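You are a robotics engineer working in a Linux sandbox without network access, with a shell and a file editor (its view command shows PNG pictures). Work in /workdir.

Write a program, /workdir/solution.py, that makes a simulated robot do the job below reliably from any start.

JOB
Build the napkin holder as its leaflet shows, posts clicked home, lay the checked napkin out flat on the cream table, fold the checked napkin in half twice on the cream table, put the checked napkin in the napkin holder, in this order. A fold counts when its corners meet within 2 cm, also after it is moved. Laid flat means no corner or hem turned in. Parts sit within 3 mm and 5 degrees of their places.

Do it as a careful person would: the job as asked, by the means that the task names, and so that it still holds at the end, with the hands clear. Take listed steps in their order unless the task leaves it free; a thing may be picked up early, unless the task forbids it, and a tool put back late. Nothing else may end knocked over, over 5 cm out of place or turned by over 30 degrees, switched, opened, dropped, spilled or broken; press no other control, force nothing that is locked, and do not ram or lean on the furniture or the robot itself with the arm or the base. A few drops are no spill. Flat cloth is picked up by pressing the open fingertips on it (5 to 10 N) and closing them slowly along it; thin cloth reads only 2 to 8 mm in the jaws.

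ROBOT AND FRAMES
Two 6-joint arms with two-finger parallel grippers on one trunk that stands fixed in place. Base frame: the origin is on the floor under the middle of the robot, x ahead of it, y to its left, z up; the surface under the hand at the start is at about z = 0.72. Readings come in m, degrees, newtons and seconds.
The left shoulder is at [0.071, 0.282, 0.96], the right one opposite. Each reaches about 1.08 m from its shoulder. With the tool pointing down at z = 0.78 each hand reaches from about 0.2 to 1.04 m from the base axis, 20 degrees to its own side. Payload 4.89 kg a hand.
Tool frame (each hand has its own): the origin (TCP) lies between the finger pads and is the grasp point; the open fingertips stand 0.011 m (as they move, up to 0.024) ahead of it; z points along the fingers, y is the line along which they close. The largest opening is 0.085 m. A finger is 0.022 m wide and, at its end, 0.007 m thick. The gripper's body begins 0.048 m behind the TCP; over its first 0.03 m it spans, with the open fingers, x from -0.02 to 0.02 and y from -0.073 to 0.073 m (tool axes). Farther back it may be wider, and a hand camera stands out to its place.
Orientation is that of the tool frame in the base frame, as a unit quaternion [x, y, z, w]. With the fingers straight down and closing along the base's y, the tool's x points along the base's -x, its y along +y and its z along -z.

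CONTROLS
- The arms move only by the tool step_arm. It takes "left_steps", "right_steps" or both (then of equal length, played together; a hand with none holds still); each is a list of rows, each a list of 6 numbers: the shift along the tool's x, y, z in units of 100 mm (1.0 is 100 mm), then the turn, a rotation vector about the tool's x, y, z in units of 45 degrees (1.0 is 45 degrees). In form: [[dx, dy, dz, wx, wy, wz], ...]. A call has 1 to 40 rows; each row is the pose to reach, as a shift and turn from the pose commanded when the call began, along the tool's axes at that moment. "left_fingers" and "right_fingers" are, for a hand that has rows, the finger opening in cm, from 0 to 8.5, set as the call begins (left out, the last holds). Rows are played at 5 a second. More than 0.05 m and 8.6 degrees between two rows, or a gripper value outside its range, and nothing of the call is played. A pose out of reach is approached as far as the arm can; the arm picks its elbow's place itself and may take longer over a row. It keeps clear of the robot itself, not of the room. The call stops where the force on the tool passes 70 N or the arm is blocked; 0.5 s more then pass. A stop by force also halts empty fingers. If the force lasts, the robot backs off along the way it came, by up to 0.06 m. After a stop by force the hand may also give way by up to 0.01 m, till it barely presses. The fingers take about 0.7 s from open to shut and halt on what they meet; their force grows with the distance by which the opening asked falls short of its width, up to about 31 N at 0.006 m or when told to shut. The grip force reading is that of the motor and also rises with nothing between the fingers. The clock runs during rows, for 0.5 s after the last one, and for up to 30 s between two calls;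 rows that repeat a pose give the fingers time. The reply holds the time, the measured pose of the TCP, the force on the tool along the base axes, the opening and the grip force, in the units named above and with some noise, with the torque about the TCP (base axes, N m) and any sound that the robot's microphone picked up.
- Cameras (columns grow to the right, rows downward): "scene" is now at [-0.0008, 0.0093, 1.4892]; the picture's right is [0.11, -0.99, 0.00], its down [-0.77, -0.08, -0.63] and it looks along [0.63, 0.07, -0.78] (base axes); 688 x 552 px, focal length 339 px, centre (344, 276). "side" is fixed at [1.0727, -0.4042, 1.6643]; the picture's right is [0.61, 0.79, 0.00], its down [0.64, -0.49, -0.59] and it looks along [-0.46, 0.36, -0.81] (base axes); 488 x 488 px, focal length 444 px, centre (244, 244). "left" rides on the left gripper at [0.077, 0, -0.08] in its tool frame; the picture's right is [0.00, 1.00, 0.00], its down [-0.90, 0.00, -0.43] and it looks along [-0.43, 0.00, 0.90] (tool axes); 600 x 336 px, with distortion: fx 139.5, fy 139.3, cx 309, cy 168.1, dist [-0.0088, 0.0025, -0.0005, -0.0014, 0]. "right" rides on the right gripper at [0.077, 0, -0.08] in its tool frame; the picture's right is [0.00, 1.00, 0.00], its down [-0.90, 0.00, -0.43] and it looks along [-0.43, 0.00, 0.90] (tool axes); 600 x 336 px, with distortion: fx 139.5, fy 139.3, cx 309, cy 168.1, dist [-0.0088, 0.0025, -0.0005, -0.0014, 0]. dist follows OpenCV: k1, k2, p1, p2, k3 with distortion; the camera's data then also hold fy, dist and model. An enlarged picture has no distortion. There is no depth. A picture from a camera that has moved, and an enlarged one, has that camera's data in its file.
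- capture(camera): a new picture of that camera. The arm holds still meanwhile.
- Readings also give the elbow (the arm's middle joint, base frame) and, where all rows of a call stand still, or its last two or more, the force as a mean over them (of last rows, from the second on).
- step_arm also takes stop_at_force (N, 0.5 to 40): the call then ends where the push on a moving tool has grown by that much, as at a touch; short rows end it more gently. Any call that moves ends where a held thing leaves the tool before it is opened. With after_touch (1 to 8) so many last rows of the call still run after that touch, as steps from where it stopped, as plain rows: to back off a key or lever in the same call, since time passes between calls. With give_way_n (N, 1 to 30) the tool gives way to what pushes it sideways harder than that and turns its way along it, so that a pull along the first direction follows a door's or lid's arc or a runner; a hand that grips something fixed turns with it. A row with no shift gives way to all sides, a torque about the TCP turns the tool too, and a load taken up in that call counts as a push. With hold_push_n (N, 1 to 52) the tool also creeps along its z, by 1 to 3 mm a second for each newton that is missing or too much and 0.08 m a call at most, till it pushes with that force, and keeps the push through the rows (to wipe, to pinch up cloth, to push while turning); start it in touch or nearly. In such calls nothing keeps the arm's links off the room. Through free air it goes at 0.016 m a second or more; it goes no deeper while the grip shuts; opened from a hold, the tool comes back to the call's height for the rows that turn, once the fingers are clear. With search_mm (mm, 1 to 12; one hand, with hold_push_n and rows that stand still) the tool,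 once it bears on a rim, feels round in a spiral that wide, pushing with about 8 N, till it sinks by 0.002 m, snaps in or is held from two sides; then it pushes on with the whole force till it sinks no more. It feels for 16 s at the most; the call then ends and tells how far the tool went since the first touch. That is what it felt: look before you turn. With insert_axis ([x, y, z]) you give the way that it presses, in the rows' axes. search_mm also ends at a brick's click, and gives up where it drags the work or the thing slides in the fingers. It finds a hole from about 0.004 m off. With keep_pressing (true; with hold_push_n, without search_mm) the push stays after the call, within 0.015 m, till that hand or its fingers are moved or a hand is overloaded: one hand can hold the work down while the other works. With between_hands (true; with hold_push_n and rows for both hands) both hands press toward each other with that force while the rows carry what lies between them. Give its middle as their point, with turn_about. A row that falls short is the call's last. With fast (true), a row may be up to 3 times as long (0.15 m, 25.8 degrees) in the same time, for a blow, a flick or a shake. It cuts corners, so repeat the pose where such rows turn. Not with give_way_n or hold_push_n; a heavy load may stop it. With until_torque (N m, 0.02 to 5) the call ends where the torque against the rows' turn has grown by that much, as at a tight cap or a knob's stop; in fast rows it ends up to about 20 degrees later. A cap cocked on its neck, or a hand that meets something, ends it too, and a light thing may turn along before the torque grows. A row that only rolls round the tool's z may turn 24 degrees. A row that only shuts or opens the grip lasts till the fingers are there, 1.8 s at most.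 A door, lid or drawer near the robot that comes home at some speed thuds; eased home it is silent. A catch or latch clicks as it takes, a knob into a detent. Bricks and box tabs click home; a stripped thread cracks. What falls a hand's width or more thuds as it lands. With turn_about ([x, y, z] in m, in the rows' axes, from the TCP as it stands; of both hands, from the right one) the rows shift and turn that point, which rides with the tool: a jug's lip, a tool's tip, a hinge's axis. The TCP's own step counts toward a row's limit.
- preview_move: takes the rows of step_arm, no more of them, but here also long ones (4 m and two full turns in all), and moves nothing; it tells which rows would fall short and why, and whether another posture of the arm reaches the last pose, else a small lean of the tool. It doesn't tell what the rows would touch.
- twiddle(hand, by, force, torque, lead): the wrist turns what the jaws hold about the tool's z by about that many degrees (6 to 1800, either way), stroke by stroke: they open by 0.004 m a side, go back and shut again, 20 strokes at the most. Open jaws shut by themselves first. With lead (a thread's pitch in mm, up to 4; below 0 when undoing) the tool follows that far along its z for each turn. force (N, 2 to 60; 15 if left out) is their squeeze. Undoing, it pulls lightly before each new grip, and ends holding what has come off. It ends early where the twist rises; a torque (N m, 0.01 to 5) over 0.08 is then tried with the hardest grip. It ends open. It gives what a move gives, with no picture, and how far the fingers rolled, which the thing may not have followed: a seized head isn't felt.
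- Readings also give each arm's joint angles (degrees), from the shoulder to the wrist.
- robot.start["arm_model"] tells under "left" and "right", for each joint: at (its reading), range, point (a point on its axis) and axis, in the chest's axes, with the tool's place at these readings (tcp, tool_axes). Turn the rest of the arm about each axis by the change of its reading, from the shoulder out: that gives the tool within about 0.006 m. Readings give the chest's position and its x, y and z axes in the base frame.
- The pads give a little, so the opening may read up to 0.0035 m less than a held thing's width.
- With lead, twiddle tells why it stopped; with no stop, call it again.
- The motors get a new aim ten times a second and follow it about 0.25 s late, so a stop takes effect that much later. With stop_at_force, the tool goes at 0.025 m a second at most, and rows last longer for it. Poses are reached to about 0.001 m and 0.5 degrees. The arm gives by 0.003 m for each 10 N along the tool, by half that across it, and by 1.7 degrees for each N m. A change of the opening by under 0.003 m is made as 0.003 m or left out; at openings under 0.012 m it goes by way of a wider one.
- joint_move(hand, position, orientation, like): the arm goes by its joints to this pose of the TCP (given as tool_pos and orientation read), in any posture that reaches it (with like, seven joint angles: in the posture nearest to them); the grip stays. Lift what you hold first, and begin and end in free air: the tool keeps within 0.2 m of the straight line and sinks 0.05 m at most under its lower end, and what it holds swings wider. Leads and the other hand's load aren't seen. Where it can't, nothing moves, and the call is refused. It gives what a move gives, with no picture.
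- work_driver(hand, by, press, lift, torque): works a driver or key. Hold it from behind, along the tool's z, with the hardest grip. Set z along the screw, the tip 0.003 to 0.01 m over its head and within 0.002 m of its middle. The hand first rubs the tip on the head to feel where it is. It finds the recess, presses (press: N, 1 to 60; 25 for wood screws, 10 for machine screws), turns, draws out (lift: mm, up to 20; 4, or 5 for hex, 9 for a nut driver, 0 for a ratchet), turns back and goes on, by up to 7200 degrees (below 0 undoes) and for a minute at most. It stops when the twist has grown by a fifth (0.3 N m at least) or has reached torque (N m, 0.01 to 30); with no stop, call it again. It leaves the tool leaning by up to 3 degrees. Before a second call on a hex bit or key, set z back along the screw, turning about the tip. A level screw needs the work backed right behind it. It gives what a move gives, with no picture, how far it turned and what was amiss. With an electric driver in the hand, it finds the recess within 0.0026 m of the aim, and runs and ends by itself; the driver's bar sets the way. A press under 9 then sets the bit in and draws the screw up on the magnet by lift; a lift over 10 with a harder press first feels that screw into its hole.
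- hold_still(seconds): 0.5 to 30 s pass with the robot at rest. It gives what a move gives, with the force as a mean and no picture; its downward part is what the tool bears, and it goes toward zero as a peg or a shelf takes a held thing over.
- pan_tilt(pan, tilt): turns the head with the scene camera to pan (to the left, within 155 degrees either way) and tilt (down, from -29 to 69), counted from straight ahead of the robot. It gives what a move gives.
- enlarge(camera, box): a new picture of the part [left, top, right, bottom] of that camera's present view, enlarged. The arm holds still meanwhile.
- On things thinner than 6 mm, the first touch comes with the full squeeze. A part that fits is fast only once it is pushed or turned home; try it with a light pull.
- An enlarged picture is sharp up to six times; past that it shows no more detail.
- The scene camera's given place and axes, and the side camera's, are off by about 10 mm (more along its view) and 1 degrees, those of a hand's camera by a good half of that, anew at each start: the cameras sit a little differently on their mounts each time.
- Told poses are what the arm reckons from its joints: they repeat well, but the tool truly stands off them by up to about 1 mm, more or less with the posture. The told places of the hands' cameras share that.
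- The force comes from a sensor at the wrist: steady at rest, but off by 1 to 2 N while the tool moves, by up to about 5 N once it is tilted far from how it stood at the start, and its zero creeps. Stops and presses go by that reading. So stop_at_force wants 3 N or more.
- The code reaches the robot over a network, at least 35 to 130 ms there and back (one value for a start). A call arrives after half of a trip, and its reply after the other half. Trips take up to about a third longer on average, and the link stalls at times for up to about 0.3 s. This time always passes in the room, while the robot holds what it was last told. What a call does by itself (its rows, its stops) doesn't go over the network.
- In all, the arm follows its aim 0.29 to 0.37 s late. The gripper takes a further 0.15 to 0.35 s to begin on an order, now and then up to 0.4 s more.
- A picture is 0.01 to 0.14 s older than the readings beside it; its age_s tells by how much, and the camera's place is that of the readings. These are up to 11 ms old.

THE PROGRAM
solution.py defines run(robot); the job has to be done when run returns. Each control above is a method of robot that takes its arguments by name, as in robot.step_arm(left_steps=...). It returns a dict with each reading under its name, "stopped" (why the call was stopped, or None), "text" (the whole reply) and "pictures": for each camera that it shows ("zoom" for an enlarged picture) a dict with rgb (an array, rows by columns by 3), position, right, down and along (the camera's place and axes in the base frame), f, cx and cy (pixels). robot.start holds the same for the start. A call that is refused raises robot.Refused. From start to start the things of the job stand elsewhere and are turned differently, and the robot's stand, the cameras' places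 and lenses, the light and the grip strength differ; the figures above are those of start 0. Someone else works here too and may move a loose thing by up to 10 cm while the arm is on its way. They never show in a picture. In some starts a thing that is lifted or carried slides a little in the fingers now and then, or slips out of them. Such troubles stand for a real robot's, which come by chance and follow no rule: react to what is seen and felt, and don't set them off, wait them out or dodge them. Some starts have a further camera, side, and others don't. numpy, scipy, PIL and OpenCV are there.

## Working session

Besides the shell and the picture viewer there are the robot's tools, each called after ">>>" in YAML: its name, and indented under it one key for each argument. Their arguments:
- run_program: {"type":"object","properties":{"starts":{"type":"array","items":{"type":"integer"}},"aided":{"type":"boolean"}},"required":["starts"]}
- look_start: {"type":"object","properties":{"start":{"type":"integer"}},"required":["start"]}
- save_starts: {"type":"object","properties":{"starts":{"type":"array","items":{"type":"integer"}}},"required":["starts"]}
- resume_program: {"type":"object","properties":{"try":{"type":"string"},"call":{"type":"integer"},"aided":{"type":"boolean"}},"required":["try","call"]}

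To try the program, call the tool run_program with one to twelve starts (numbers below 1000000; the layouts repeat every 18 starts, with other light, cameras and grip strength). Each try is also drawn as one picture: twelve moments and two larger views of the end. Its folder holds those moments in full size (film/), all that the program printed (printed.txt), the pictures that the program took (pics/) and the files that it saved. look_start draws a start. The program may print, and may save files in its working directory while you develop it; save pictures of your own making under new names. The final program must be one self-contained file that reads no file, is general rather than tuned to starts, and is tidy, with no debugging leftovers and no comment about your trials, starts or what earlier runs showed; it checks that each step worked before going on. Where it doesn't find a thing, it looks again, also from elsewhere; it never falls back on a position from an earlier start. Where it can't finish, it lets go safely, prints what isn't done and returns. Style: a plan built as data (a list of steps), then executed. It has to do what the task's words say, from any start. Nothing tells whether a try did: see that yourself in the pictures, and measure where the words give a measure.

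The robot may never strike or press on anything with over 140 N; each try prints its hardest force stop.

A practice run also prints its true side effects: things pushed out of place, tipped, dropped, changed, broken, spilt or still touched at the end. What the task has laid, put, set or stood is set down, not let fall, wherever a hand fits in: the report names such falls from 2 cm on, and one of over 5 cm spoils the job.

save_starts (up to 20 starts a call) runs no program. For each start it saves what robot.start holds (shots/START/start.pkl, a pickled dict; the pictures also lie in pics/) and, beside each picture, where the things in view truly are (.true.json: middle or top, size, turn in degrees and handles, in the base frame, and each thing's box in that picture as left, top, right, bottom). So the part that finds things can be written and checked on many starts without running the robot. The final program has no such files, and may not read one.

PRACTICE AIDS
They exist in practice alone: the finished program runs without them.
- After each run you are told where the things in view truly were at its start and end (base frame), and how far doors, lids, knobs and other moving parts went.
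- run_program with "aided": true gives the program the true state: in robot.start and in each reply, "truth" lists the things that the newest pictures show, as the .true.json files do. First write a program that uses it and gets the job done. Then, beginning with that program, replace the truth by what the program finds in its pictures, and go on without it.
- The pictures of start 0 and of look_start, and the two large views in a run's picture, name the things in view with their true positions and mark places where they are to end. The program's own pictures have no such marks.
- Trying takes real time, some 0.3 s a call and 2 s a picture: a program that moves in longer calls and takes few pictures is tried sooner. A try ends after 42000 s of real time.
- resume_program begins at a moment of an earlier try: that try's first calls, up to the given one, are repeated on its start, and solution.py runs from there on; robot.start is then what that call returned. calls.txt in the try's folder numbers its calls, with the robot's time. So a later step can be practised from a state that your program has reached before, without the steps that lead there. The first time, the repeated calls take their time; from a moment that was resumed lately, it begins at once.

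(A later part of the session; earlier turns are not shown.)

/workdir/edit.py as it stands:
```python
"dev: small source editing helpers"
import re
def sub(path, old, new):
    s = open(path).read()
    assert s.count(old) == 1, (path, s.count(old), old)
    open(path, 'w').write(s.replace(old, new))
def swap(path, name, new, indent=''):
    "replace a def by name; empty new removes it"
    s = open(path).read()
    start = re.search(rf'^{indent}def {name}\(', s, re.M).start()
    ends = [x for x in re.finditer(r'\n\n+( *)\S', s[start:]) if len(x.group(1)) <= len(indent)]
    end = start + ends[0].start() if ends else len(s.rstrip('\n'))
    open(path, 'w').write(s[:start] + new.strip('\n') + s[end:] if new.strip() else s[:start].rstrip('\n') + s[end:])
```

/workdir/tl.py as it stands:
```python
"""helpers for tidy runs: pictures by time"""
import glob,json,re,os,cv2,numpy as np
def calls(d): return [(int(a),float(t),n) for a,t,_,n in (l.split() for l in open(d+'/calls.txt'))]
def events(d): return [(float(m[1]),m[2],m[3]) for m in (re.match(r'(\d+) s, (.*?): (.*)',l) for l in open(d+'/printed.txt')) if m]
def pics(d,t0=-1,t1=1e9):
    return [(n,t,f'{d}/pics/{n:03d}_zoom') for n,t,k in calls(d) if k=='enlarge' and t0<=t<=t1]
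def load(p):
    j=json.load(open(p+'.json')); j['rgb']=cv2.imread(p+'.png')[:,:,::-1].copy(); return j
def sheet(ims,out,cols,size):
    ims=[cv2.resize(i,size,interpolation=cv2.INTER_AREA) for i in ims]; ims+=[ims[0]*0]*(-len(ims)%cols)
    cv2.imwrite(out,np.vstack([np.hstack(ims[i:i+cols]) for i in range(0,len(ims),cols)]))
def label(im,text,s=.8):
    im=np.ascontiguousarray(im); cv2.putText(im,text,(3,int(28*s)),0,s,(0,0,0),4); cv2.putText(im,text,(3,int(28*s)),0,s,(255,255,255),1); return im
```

```bash
cd /workdir; python3 - <<'EOF'
from edit import sub
sub('tl.py','''    return [(n,t,f'{d}/pics/{n:03d}_zoom') for n,t,k in calls(d) if k=='enlarge' and t0<=t<=t1]''','''    fs=sorted((f[:-5] for f in glob.glob(d+'/pics/*_zoom.json')),key=lambda f:int(f.split('/')[-1][:-5])); cs=[c for c in calls(d) if c[2]=='enlarge']
    if len(fs)!=len(cs) and d not in WARNED: WARNED.add(d); print('pics',d,len(fs),len(cs))
    return [(n,t,f) for (n,t,k),f in zip(cs,fs) if t0<=t<=t1]
WARNED=set()''')
EOF
python3 - <<'EOF'
from tl import *
ims=[]
for d in sorted(glob.glob('runs/092*')):
    for t,s,o in events(d):
        if s=='check that its corners meet':
            p=pics(d,t-1.5,t+.6)
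            if p: ims.append(label(cv2.imread(p[-1][2]+'.png'),f'{d[-3:]} {t:.0f} '+''.join(re.findall(r'\d+',o)),1.6))
print(len(ims)); sheet(ims,'tmp/k.png',6,(310,240))
EOF
```

```text
38
```

View /workdir/tmp/k.png

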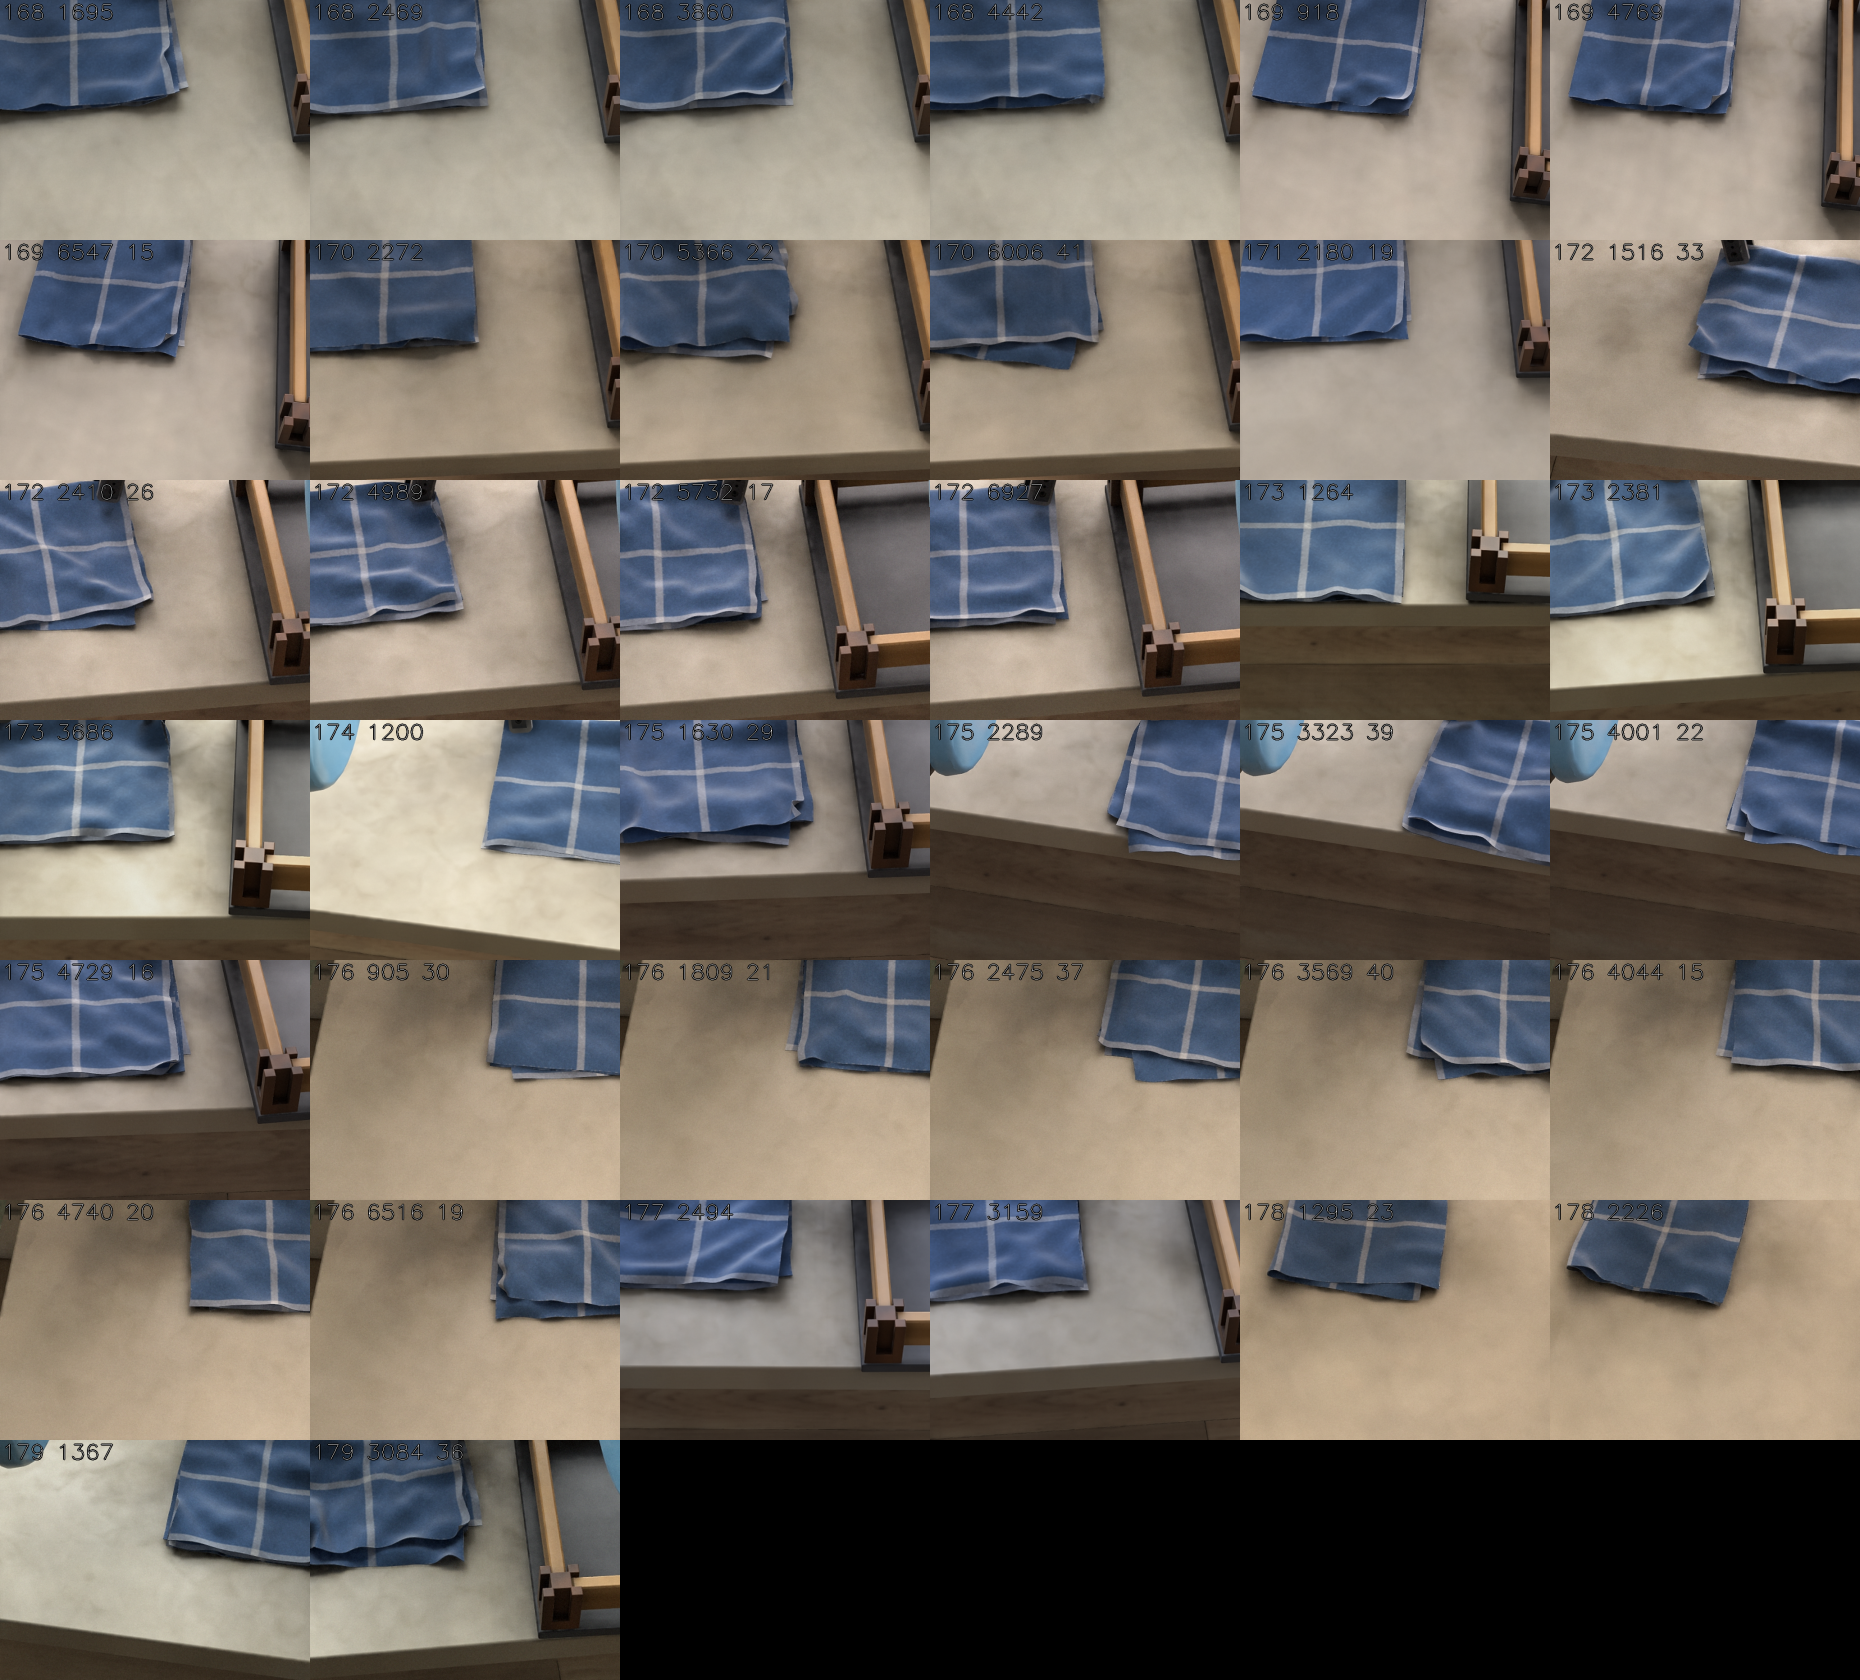

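```bash
cd /workdir; python3 - <<'EOF'
from tl import *
ims=[]
for d in sorted(glob.glob('runs/092*')):
    for t,s,o in events(d):
        if s=='check that its corners still meet':
            p=pics(d,t-9,t+.6)
            for q in (p[-2:] if len(p)>1 else p*2): ims.append(label(cv2.imread(q[2]+'.png')[:,100:-100],f'{d[-3:]} {t:.0f} '+''.join(re.findall(r'\d+|neat|done',o)),1.))
print(len(ims)); sheet(ims,'tmp/k.png',6,(320,266))
EOF
```

```text
38
```

View /workdir/tmp/k.png

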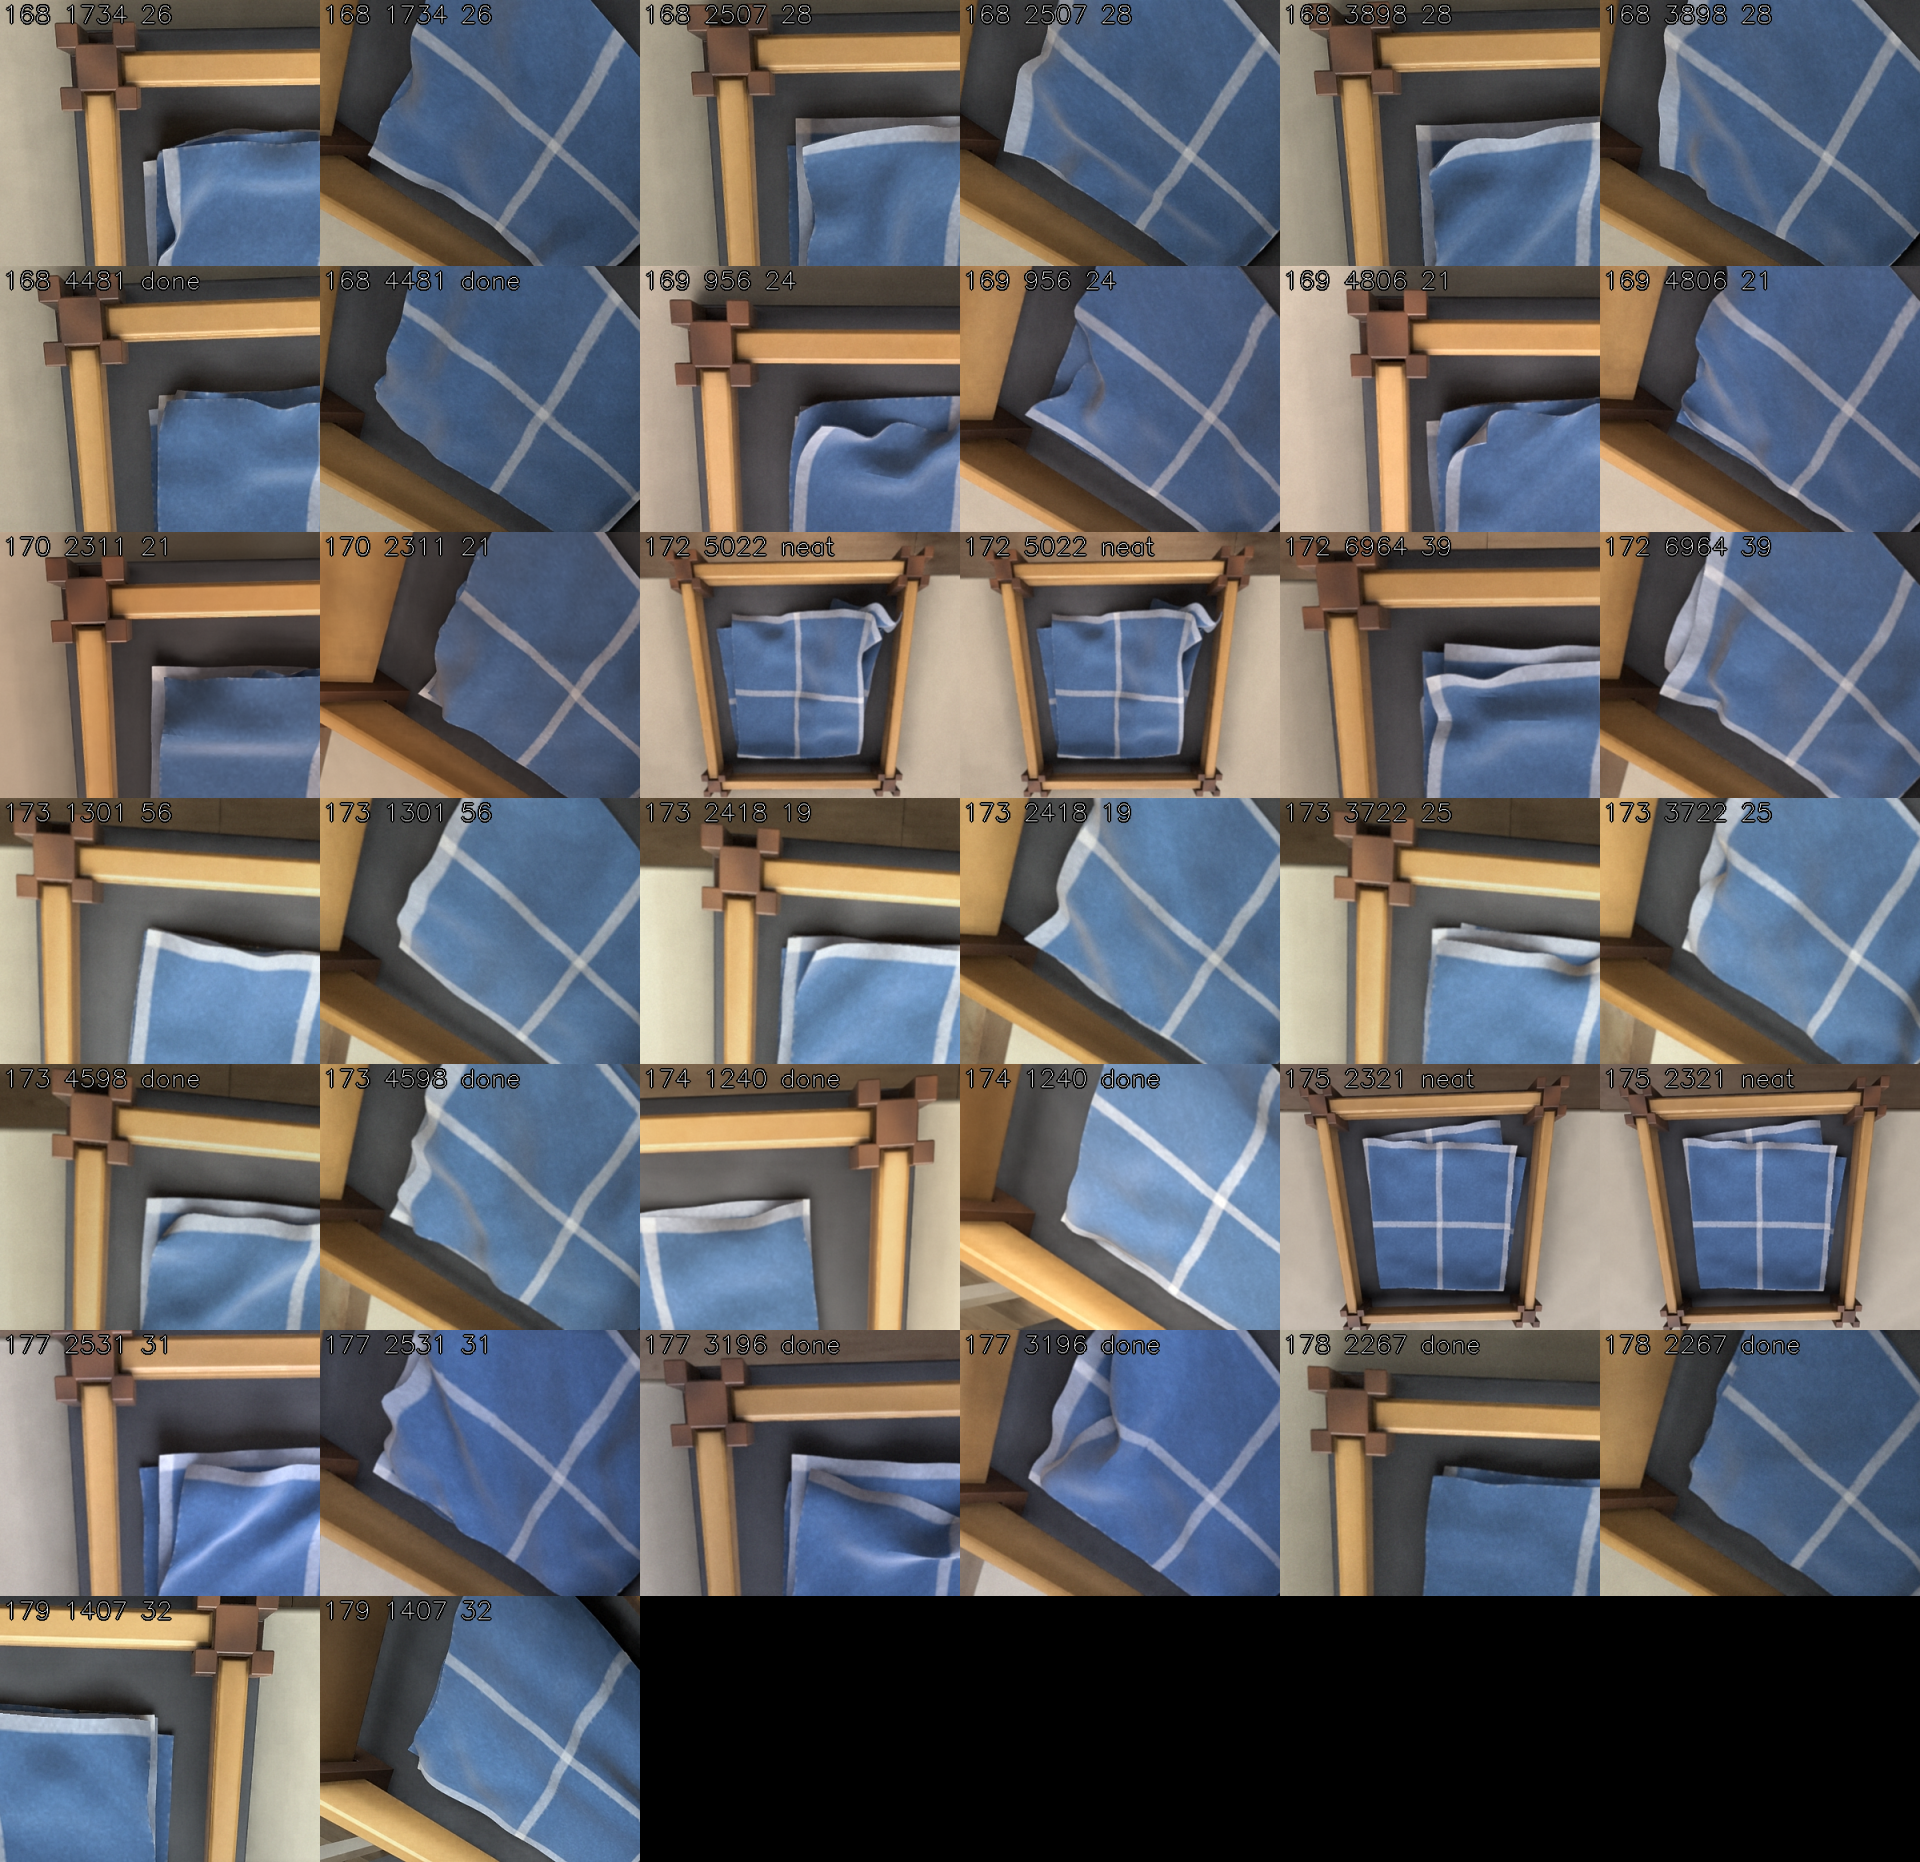

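```bash
cd /workdir; python3 - <<'EOF'
from tl import *
d='runs/092_start171'; ims=[]; ev=events(d); P=pics(d,3950,5960)
for (n,t,f),(n2,t2,_) in zip(P,P[1:]):
    e=[o for tt,s,o in ev if t<tt<=t2+.5]
    ims.append(label(cv2.imread(f+'.png'),f'{t:.0f} '+' '.join('HARD' if 'hard' in o else 'miss' if 'catch' in o else o[:10] for o in e),1.2))
print(len(ims)); sheet(ims,'tmp/k.png',6,(330,185))
EOF
```

```text
51
```

View /workdir/tmp/k.png

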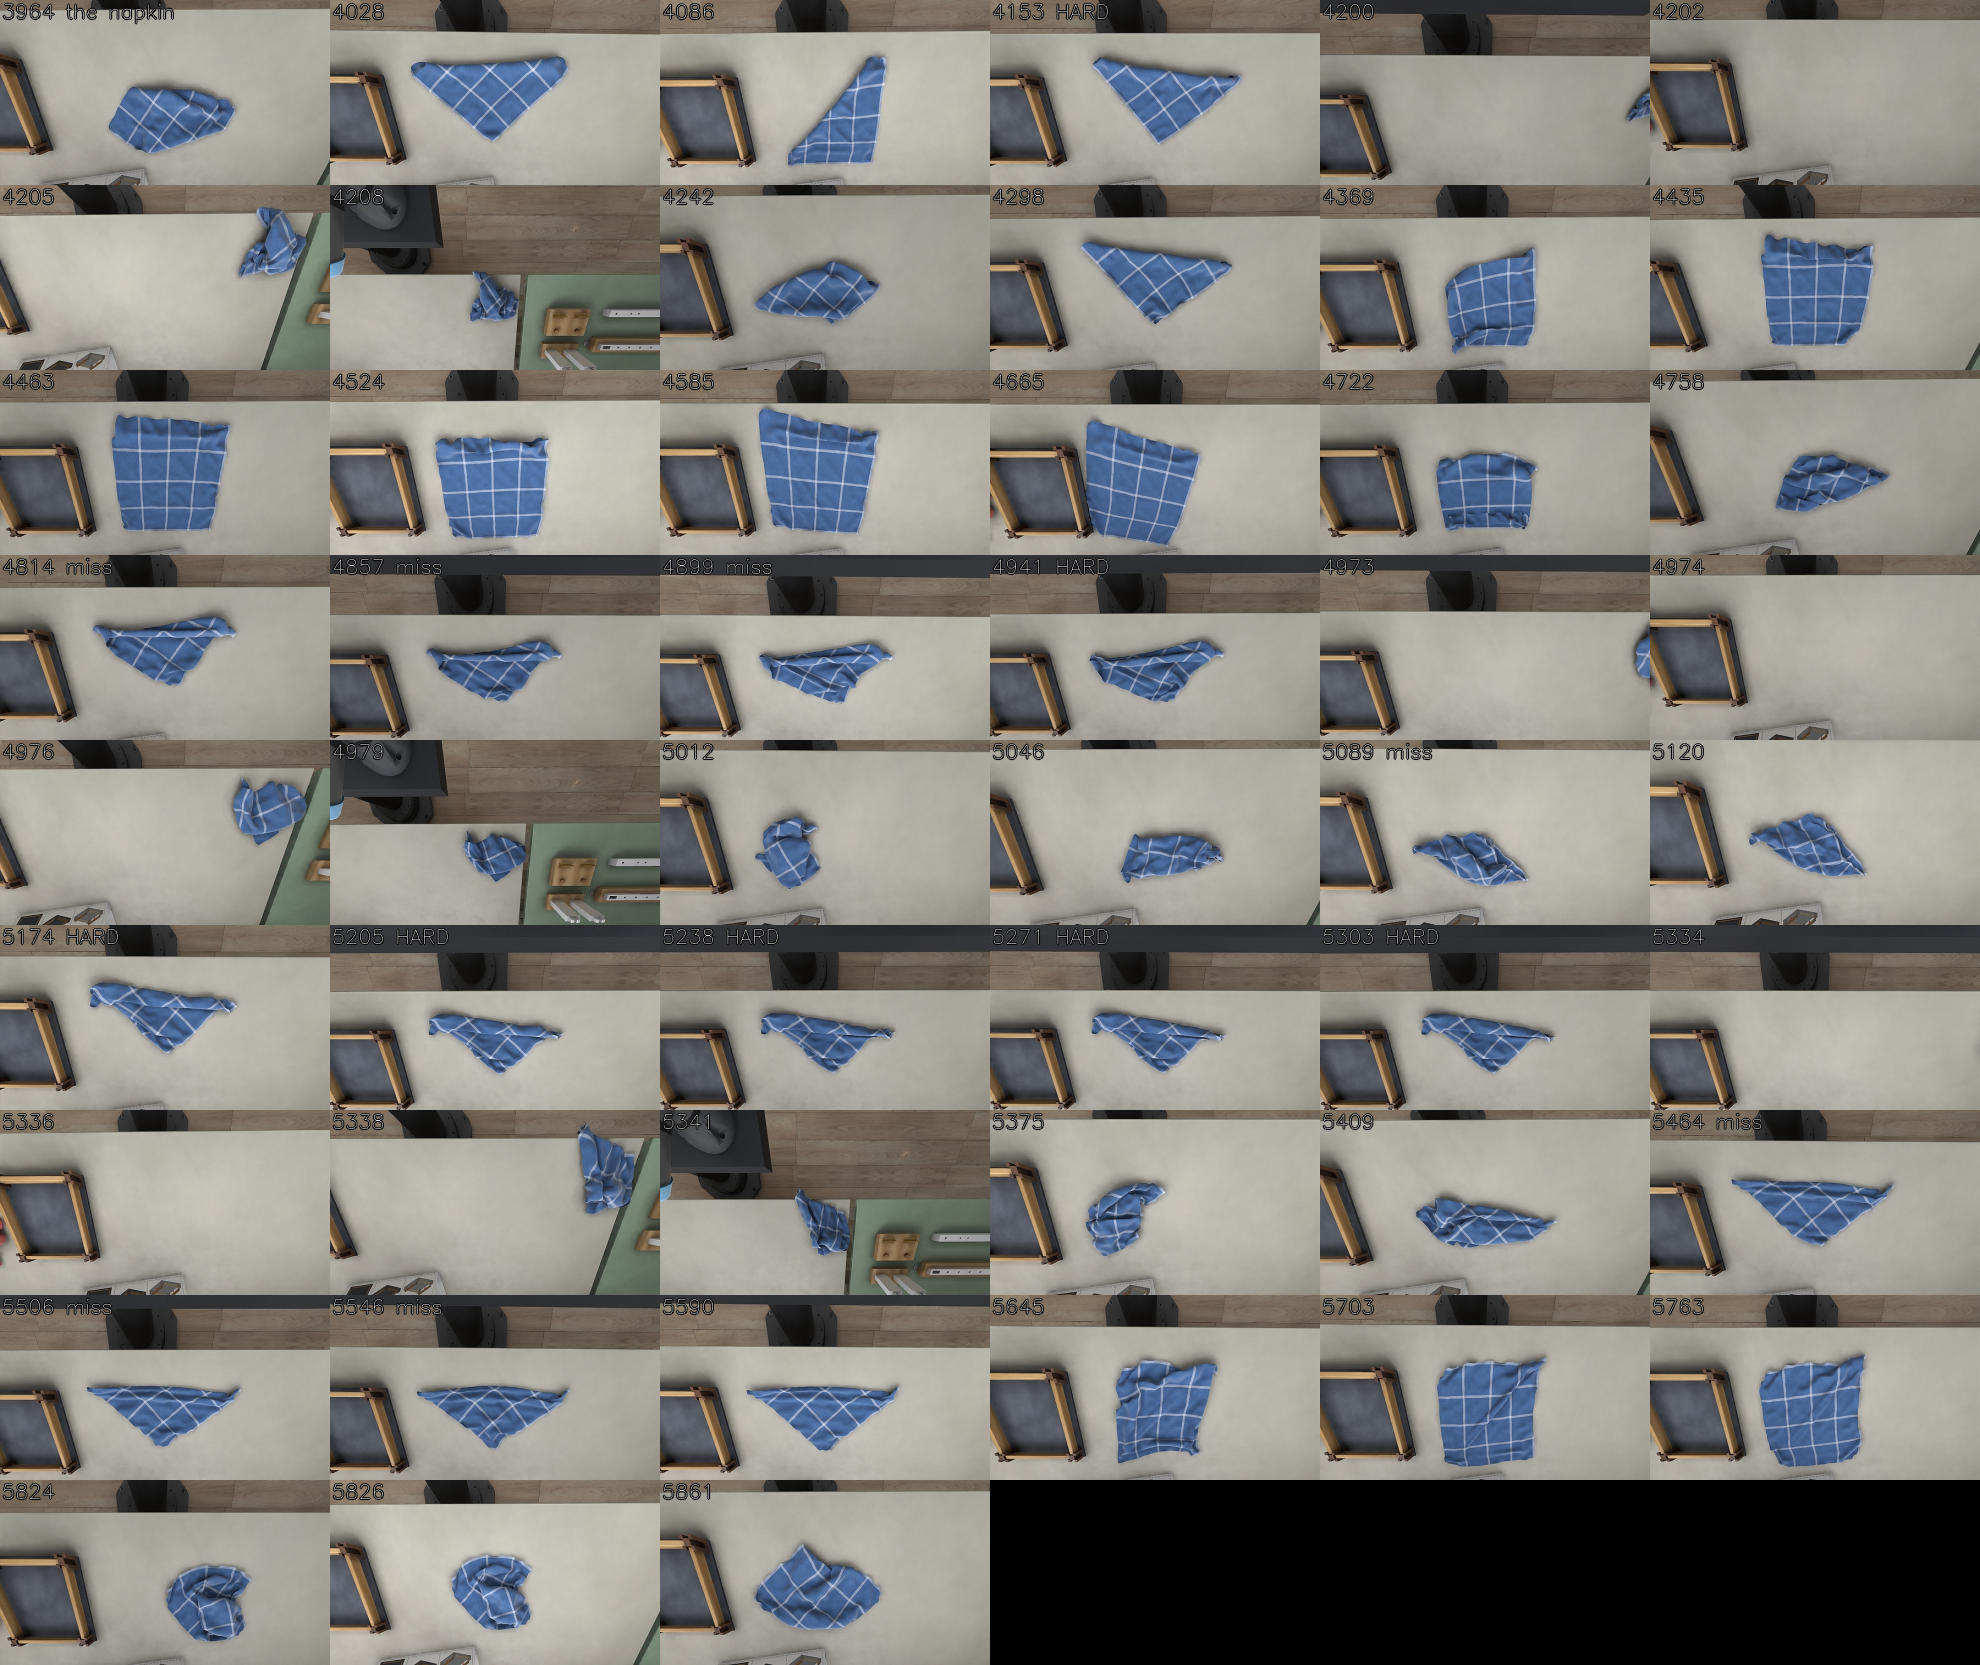

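```bash
cd /workdir; python3 - <<'EOF'
from tl import *
d='runs/092_start171'; C=calls(d)
for a,b in ((4153,4200),(4899,4941),(4941,4973),(5174,5205),(5205,5238),(5303,5334)):
    c=[x for x in C if a-1<=x[1]<=b+1]; print(a,' '.join(f'{y[1]-x[1]:.1f}{y[2][0] if y[2][0]!="s" else ""}' for x,y in zip(c,c[1:])))
EOF
cat st.py; grep -l "stopped\|force" runs/060_start81/log.txt; grep -n -i "force on\|passed 70\|overload" runs/0[5-9]*/log.txt | cut -c1-420 | head -20
```

```text
4153 0.1e 3.7 5.3 1.8 2.4 1.7 1.5 4.9 0.9 1.9 1.5 1.9 1.6 1.3 0.7 1.5 1.5 1.7 2.9 4.7 3.3 0.2e
4899 0.0e 3.5 3.6 1.7 1.5 1.7 1.5 4.9 1.0 1.8 1.8 3.1 1.5 1.5 1.5 3.3 4.9 3.3 0.0e
4941 0.0e 4.1 3.5 2.6 1.5 1.8 1.5 1.7 0.6 1.5 1.7 3.5 4.1 3.3 0.1e 1.4 0.0e
5174 0.1e 4.0 3.5 1.7 1.5 1.7 1.5 1.4 2.1 1.5 1.7 2.9 3.7 3.5 0.1e
5205 0.1e 3.4 3.3 1.7 1.6 1.7 2.5 2.1 1.9 1.5 1.7 3.3 4.7 3.5 0.1e
5303 0.1e 3.4 4.3 1.7 1.5 1.7 1.5 1.3 0.6 1.5 2.7 3.5 3.7 3.5 0.1e
"recorded state -> bench"
import sys; sys.path.insert(0,'/workdir')
import ds,types,time,pickle,cv2,glob
from ds import *
G=load('core','eye','fit','find','outline','bench','build','hands','room','flat','fold'); G['variant']=lambda n,o:o[0]; G['note']=lambda *a:None; ds.g.update(G); globals().update(G)
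S0=pickle.load(open('/workdir/shots/0/start.pkl','rb'))
def bench_of(s):
    if isinstance(s,str): s=pickle.load(open(s,'rb'))
    b=Bench(types.SimpleNamespace(start=S0))
    b.table,b.holder,b.spot,b.trail=s['table'],s['holder'],s['spot'],s['trail']; b.back,b.back_end=s['back']; b.fitted={k:(POST if k[0]=='post' else SLAT) for k in SEATS}
    b.hems=s.get('more',{}).get('hems',[])
    return b
def layouts():
    "one bench per layout"
    out={s%18:bench_of(sorted(glob.glob(f'/workdir/runs/062_start{s}/d*_state.pk'))[0]) for s in range(84,96)}
    for f in sorted(glob.glob('/workdir/runs/0[6-9]*_start*/'),reverse=True):
        k=int(f.split('start')[1].split('/')[0].split('_')[0])%18; p=sorted(glob.glob(f+'d*_state.pk'))
        if k not in out and p:
            try: out[k]=bench_of(p[0])
            except Exception: pass
    return dict(sorted(out.items()))
def synth(c,yaw,a=.331,b=.331):
    plan=Plan(c,.45,.002,TABLE+.003); L=(plan.grid()-c)@turn(UP,yaw); m=(abs(L[...,0])<a/2+.002)&(abs(L[...,1])<b/2+.002)
    return Outline(plan,m,(m&((abs(wrap(L[...,0],.083))<.003)|(abs(wrap(L[...,1],.083))<.003))&(np.abs(L[...,:2]).max(-1)<.162)&(np.abs(L[...,:2]).min(-1)<.12)).astype(np.float32))
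runs/060_start81/log.txt
runs/050_start28/log.txt:18:#14 t=1137.6 real=3721 step_arm {'stop_at_force': 5, 'right_steps': 12} | r [0.767, -0.8428, 0.7999] F[1.0, 1.3, 0.7] o=0.0 g=18.4 stopped in row 11 (right hand): the force on the tool changed by as much as was asked; the commanded pose now lies on the row's line, as far along as the tool got
runs/050_start28/log.txt:22:#17 t=1143.3 real=3731 step_arm {'stop_at_force': 5, 'right_steps': 12} | r [0.9119, -0.8363, 0.8018] F[0.3, 1.3, 1.1] o=0.0 g=21.4 stopped in row 11 (right hand): the force on the tool changed by as much as was asked; the commanded pose now lies on the row's line, as far along as the tool got
runs/050_start28/log.txt:44:#33 t=1180.8 real=3904 step_arm {'stop_at_force': 3, 'left_steps': 3, 'right_steps': 3} | l [0.7987, 0.1347, 0.9307] F[-0.4, -0.7, 0.2] o=0.0029 g=4.9 | r [0.8125, -0.1515, 0.9307] F[0.5, 2.2, 0.4] o=0.0019 g=27.6 stopped in row 3 (right hand): the force on the tool changed by as much as was asked; the commanded pose now lies on the row's line, as far along as the tool got
runs/050_start28/log.txt:67:#50 t=1231.5 real=4165 step_arm {'stop_at_force': 6, 'right_steps': 10} | r [0.6761, -0.3375, 0.7625] F[1.1, -4.1, 0.9] o=0.0557 g=0.1 stopped in row 5 (right hand): the force on the tool changed by as much as was asked (hand on the other arm); the commanded pose now lies on the row's line, as far along as the tool got
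runs/051_start28/log.txt:18:#14 t=1138.2 real=60 step_arm {'stop_at_force': 5, 'right_steps': 12} | r [0.7674, -0.8412, 0.7996] F[0.8, 1.2, 1.1] o=0.0 g=21.4 stopped in row 12 (right hand): the force on the tool changed by as much as was asked; the commanded pose now lies on the row's line, as far along as the tool got
runs/051_start28/log.txt:22:#17 t=1144.3 real=70 step_arm {'stop_at_force': 5, 'right_steps': 12} | r [0.911, -0.8348, 0.8017] F[0.8, 1.1, 0.8] o=0.0 g=21.4 stopped in row 12 (right hand): the force on the tool changed by as much as was asked; the commanded pose now lies on the row's line, as far along as the tool got
runs/051_start28/log.txt:42:#31 t=1176.8 real=193 step_arm {'stop_at_force': 3, 'left_steps': 3, 'right_steps': 3} | l [0.7995, 0.1312, 0.9307] F[-0.3, -0.7, 0.1] o=0.0024 g=17.8 | r [0.8107, -0.1466, 0.9306] F[0.5, 2.4, 0.2] o=0.0019 g=22.6 stopped in row 3 (left hand): the force on the tool changed by as much as was asked; the commanded pose now lies on the row's line, as far along as the tool got
runs/051_start28/log.txt:66:#49 t=1231.7 real=475 step_arm {'stop_at_force': 6, 'right_steps': 10} | r [0.6749, -0.3377, 0.7622] F[0.5, -3.2, -0.8] o=0.0557 g=0.1 stopped in row 5 (right hand): the force on the tool changed by as much as was asked; the commanded pose now lies on the row's line, as far along as the tool got
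runs/052_start28/log.txt:18:#14 t=1137.4 real=53 step_arm {'stop_at_force': 5, 'right_steps': 12} | r [0.7665, -0.8444, 0.7996] F[0.3, 0.6, 1.3] o=0.0 g=21.1 stopped in row 12 (right hand): the force on the tool changed by as much as was asked; the commanded pose now lies on the row's line, as far along as the tool got
runs/052_start28/log.txt:22:#17 t=1142.8 real=62 step_arm {'stop_at_force': 5, 'right_steps': 12} | r [0.9111, -0.8366, 0.802] F[0.8, 1.2, 0.6] o=0.0 g=21.7 stopped in row 12 (right hand): the force on the tool changed by as much as was asked; the commanded pose now lies on the row's line, as far along as the tool got
runs/052_start28/log.txt:42:#31 t=1176.1 real=198 step_arm {'stop_at_force': 3, 'left_steps': 3, 'right_steps': 3} | l [0.7978, 0.1316, 0.931] F[-0.3, -0.4, 0.9] o=0.0024 g=23.7 | r [0.8134, -0.1475, 0.931] F[0.3, 2.4, 0.2] o=0.0019 g=22.6 stopped in row 3 (left hand): the force on the tool changed by as much as was asked; the commanded pose now lies on the row's line, as far along as the tool got
runs/053_start28/log.txt:18:#14 t=1139.0 real=56 step_arm {'stop_at_force': 5, 'right_steps': 12} | r [0.7655, -0.8443, 0.7998] F[0.3, 0.2, 0.8] o=0.0 g=21.5 stopped in row 12 (right hand): the force on the tool changed by as much as was asked; the commanded pose now lies on the row's line, as far along as the tool got
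runs/053_start28/log.txt:22:#17 t=1144.4 real=64 step_arm {'stop_at_force': 5, 'right_steps': 12} | r [0.9099, -0.8368, 0.8016] F[0.5, 1.2, 1.1] o=0.0 g=21.5 stopped in row 12 (right hand): the force on the tool changed by as much as was asked; the commanded pose now lies on the row's line, as far along as the tool got
runs/053_start28/log.txt:42:#32 t=1176.4 real=173 step_arm {'stop_at_force': 3, 'left_steps': 3, 'right_steps': 3} | l [0.8001, 0.1318, 0.9306] F[-0.5, -0.4, 0.4] o=0.0019 g=27.7 | r [0.8134, -0.1478, 0.9309] F[0.8, 1.9, 0.1] o=0.0019 g=22.4 stopped in row 3 (right hand): the force on the tool changed by as much as was asked; the commanded pose now lies on the row's line, as far along as the tool got
runs/054_start28/log.txt:18:#14 t=1138.9 real=110 step_arm {'stop_at_force': 3, 'left_steps': 2, 'right_steps': 2} | l [0.9263, -0.0024, 0.921] F[-3.1, 0.4, 0.5] o=0.0019 g=21.1 | r [0.6436, -0.016, 0.9232] F[3.0, 0.3, -0.2] o=0.0024 g=23.7 stopped in row 2 (left hand): the force on the tool changed by as much as was asked; the commanded pose now lies on the row's line, as far along as the tool got
runs/055_start28/log.txt:18:#14 t=1138.2 real=109 step_arm {'stop_at_force': 3, 'left_steps': 2, 'right_steps': 2} | l [0.9255, -0.002, 0.9223] F[-2.7, 0.5, 0.3] o=0.0019 g=20.3 | r [0.6435, -0.0177, 0.9231] F[2.9, 0.9, -0.6] o=0.0029 g=18.1 stopped in row 2 (right hand): the force on the tool changed by as much as was asked; the commanded pose now lies on the row's line, as far along as the tool got
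runs/056_start28/log.txt:23:#16 t=1144.1 real=130 step_arm {'stop_at_force': 3, 'left_steps': 2, 'right_steps': 2} | l [0.7955, 0.1299, 0.9204] F[-0.6, -1.2, -0.2] o=0.0024 g=27.6 | r [0.8064, -0.1482, 0.9201] F[0.3, 2.5, -0.1] o=0.0019 g=28.2 stopped in row 2 (left hand): the force on the tool changed by as much as was asked; the commanded pose now lies on the row's line, as far along as the tool got
runs/057_start28/log.txt:23:#16 t=1140.7 real=76 step_arm {'stop_at_force': 3, 'left_steps': 2, 'right_steps': 2} | l [0.793, 0.1298, 0.9232] F[-0.4, -0.8, 0.1] o=0.0024 g=19.9 | r [0.8074, -0.1473, 0.9221] F[0.2, 2.5, -0.2] o=0.0019 g=21.2 stopped in row 2 (left hand): the force on the tool changed by as much as was asked; the commanded pose now lies on the row's line, as far along as the tool got
runs/058_start36/log.txt:73:#44 t=68.7 real=99 step_arm {'stop_at_force': 5, 'right_steps': 4} | r [0.7827, 0.1413, 0.7699] F[-2.6, 0.8, -0.3] o=0.03 g=35.8 stopped in row 4 (right hand): the force on the tool changed by as much as was asked; the commanded pose now lies on the row's line, as far along as the tool got
runs/058_start36/log.txt:75:#45 t=70.1 real=101 step_arm {'stop_at_force': 10, 'right_steps': 4} | r [0.7827, 0.1412, 0.7699] F[-2.9, 0.7, -0.1] o=0.03 g=35.6 stopped in row 4 (right hand): the force on the tool changed by as much as was asked; the commanded pose now lies on the row's line, as far along as the tool got
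```

```bash
cd /workdir; grep -h -o "stopped in row.*" runs/0[5-9]*/log.txt | sed 's/[0-9.]\+/N/g' | cut -c1-170 | sort | uniq -c | sort -rn | head -20; grep -n "stopped" runs/060_start81/log.txt | grep -v "as much as was asked\|left the tool" | cut -c1-60
```

```text
   4789 stopped in row N (right hand): the force on the tool changed by as much as was asked; the commanded pose now lies on the row's line, as far along as the tool got
    919 stopped in row N (left hand): the force on the tool changed by as much as was asked; the commanded pose now lies on the row's line, as far along as the tool got
    376 stopped in row N (right hand): it sank and bears again, or is held from two sides; the commanded pose is now the measured one
    189 stopped in row N (right hand): the held thing left the tool; the commanded pose is now the measured one
    181 stopped in row N (left hand): the held thing left the tool; the commanded pose is now the measured one
     11 stopped in row N (left hand): it sank and bears again, or is held from two sides; the commanded pose is now the measured one
      3 stopped in row N (right hand): the force on the tool passed its limit at N N (the readings are from after the stop); the commanded pose is now the measured one
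      2 stopped in row N (left hand): the force on the tool passed its limit at N N (the readings are from after the stop); the commanded pose is now the measured one
      1 stopped in row N (right hand): the force on the tool changed by as much as was asked (hand on the other arm); the commanded pose now lies on the row's line, as far along 
107:#63 t=98.8 real=115 step_arm {'hold_push_n': 12, 'search
143:#82 t=133.1 real=164 step_arm {'hold_push_n': 12, 'searc
188:#106 t=169.4 real=209 step_arm {'hold_push_n': 12, 'sear
698:#462 t=851.6 real=1910 step_arm {'hold_push_n': 4.5, 'le
699:#463 t=852.5 real=1915 step_arm {'left_steps': 5, 'left_
```

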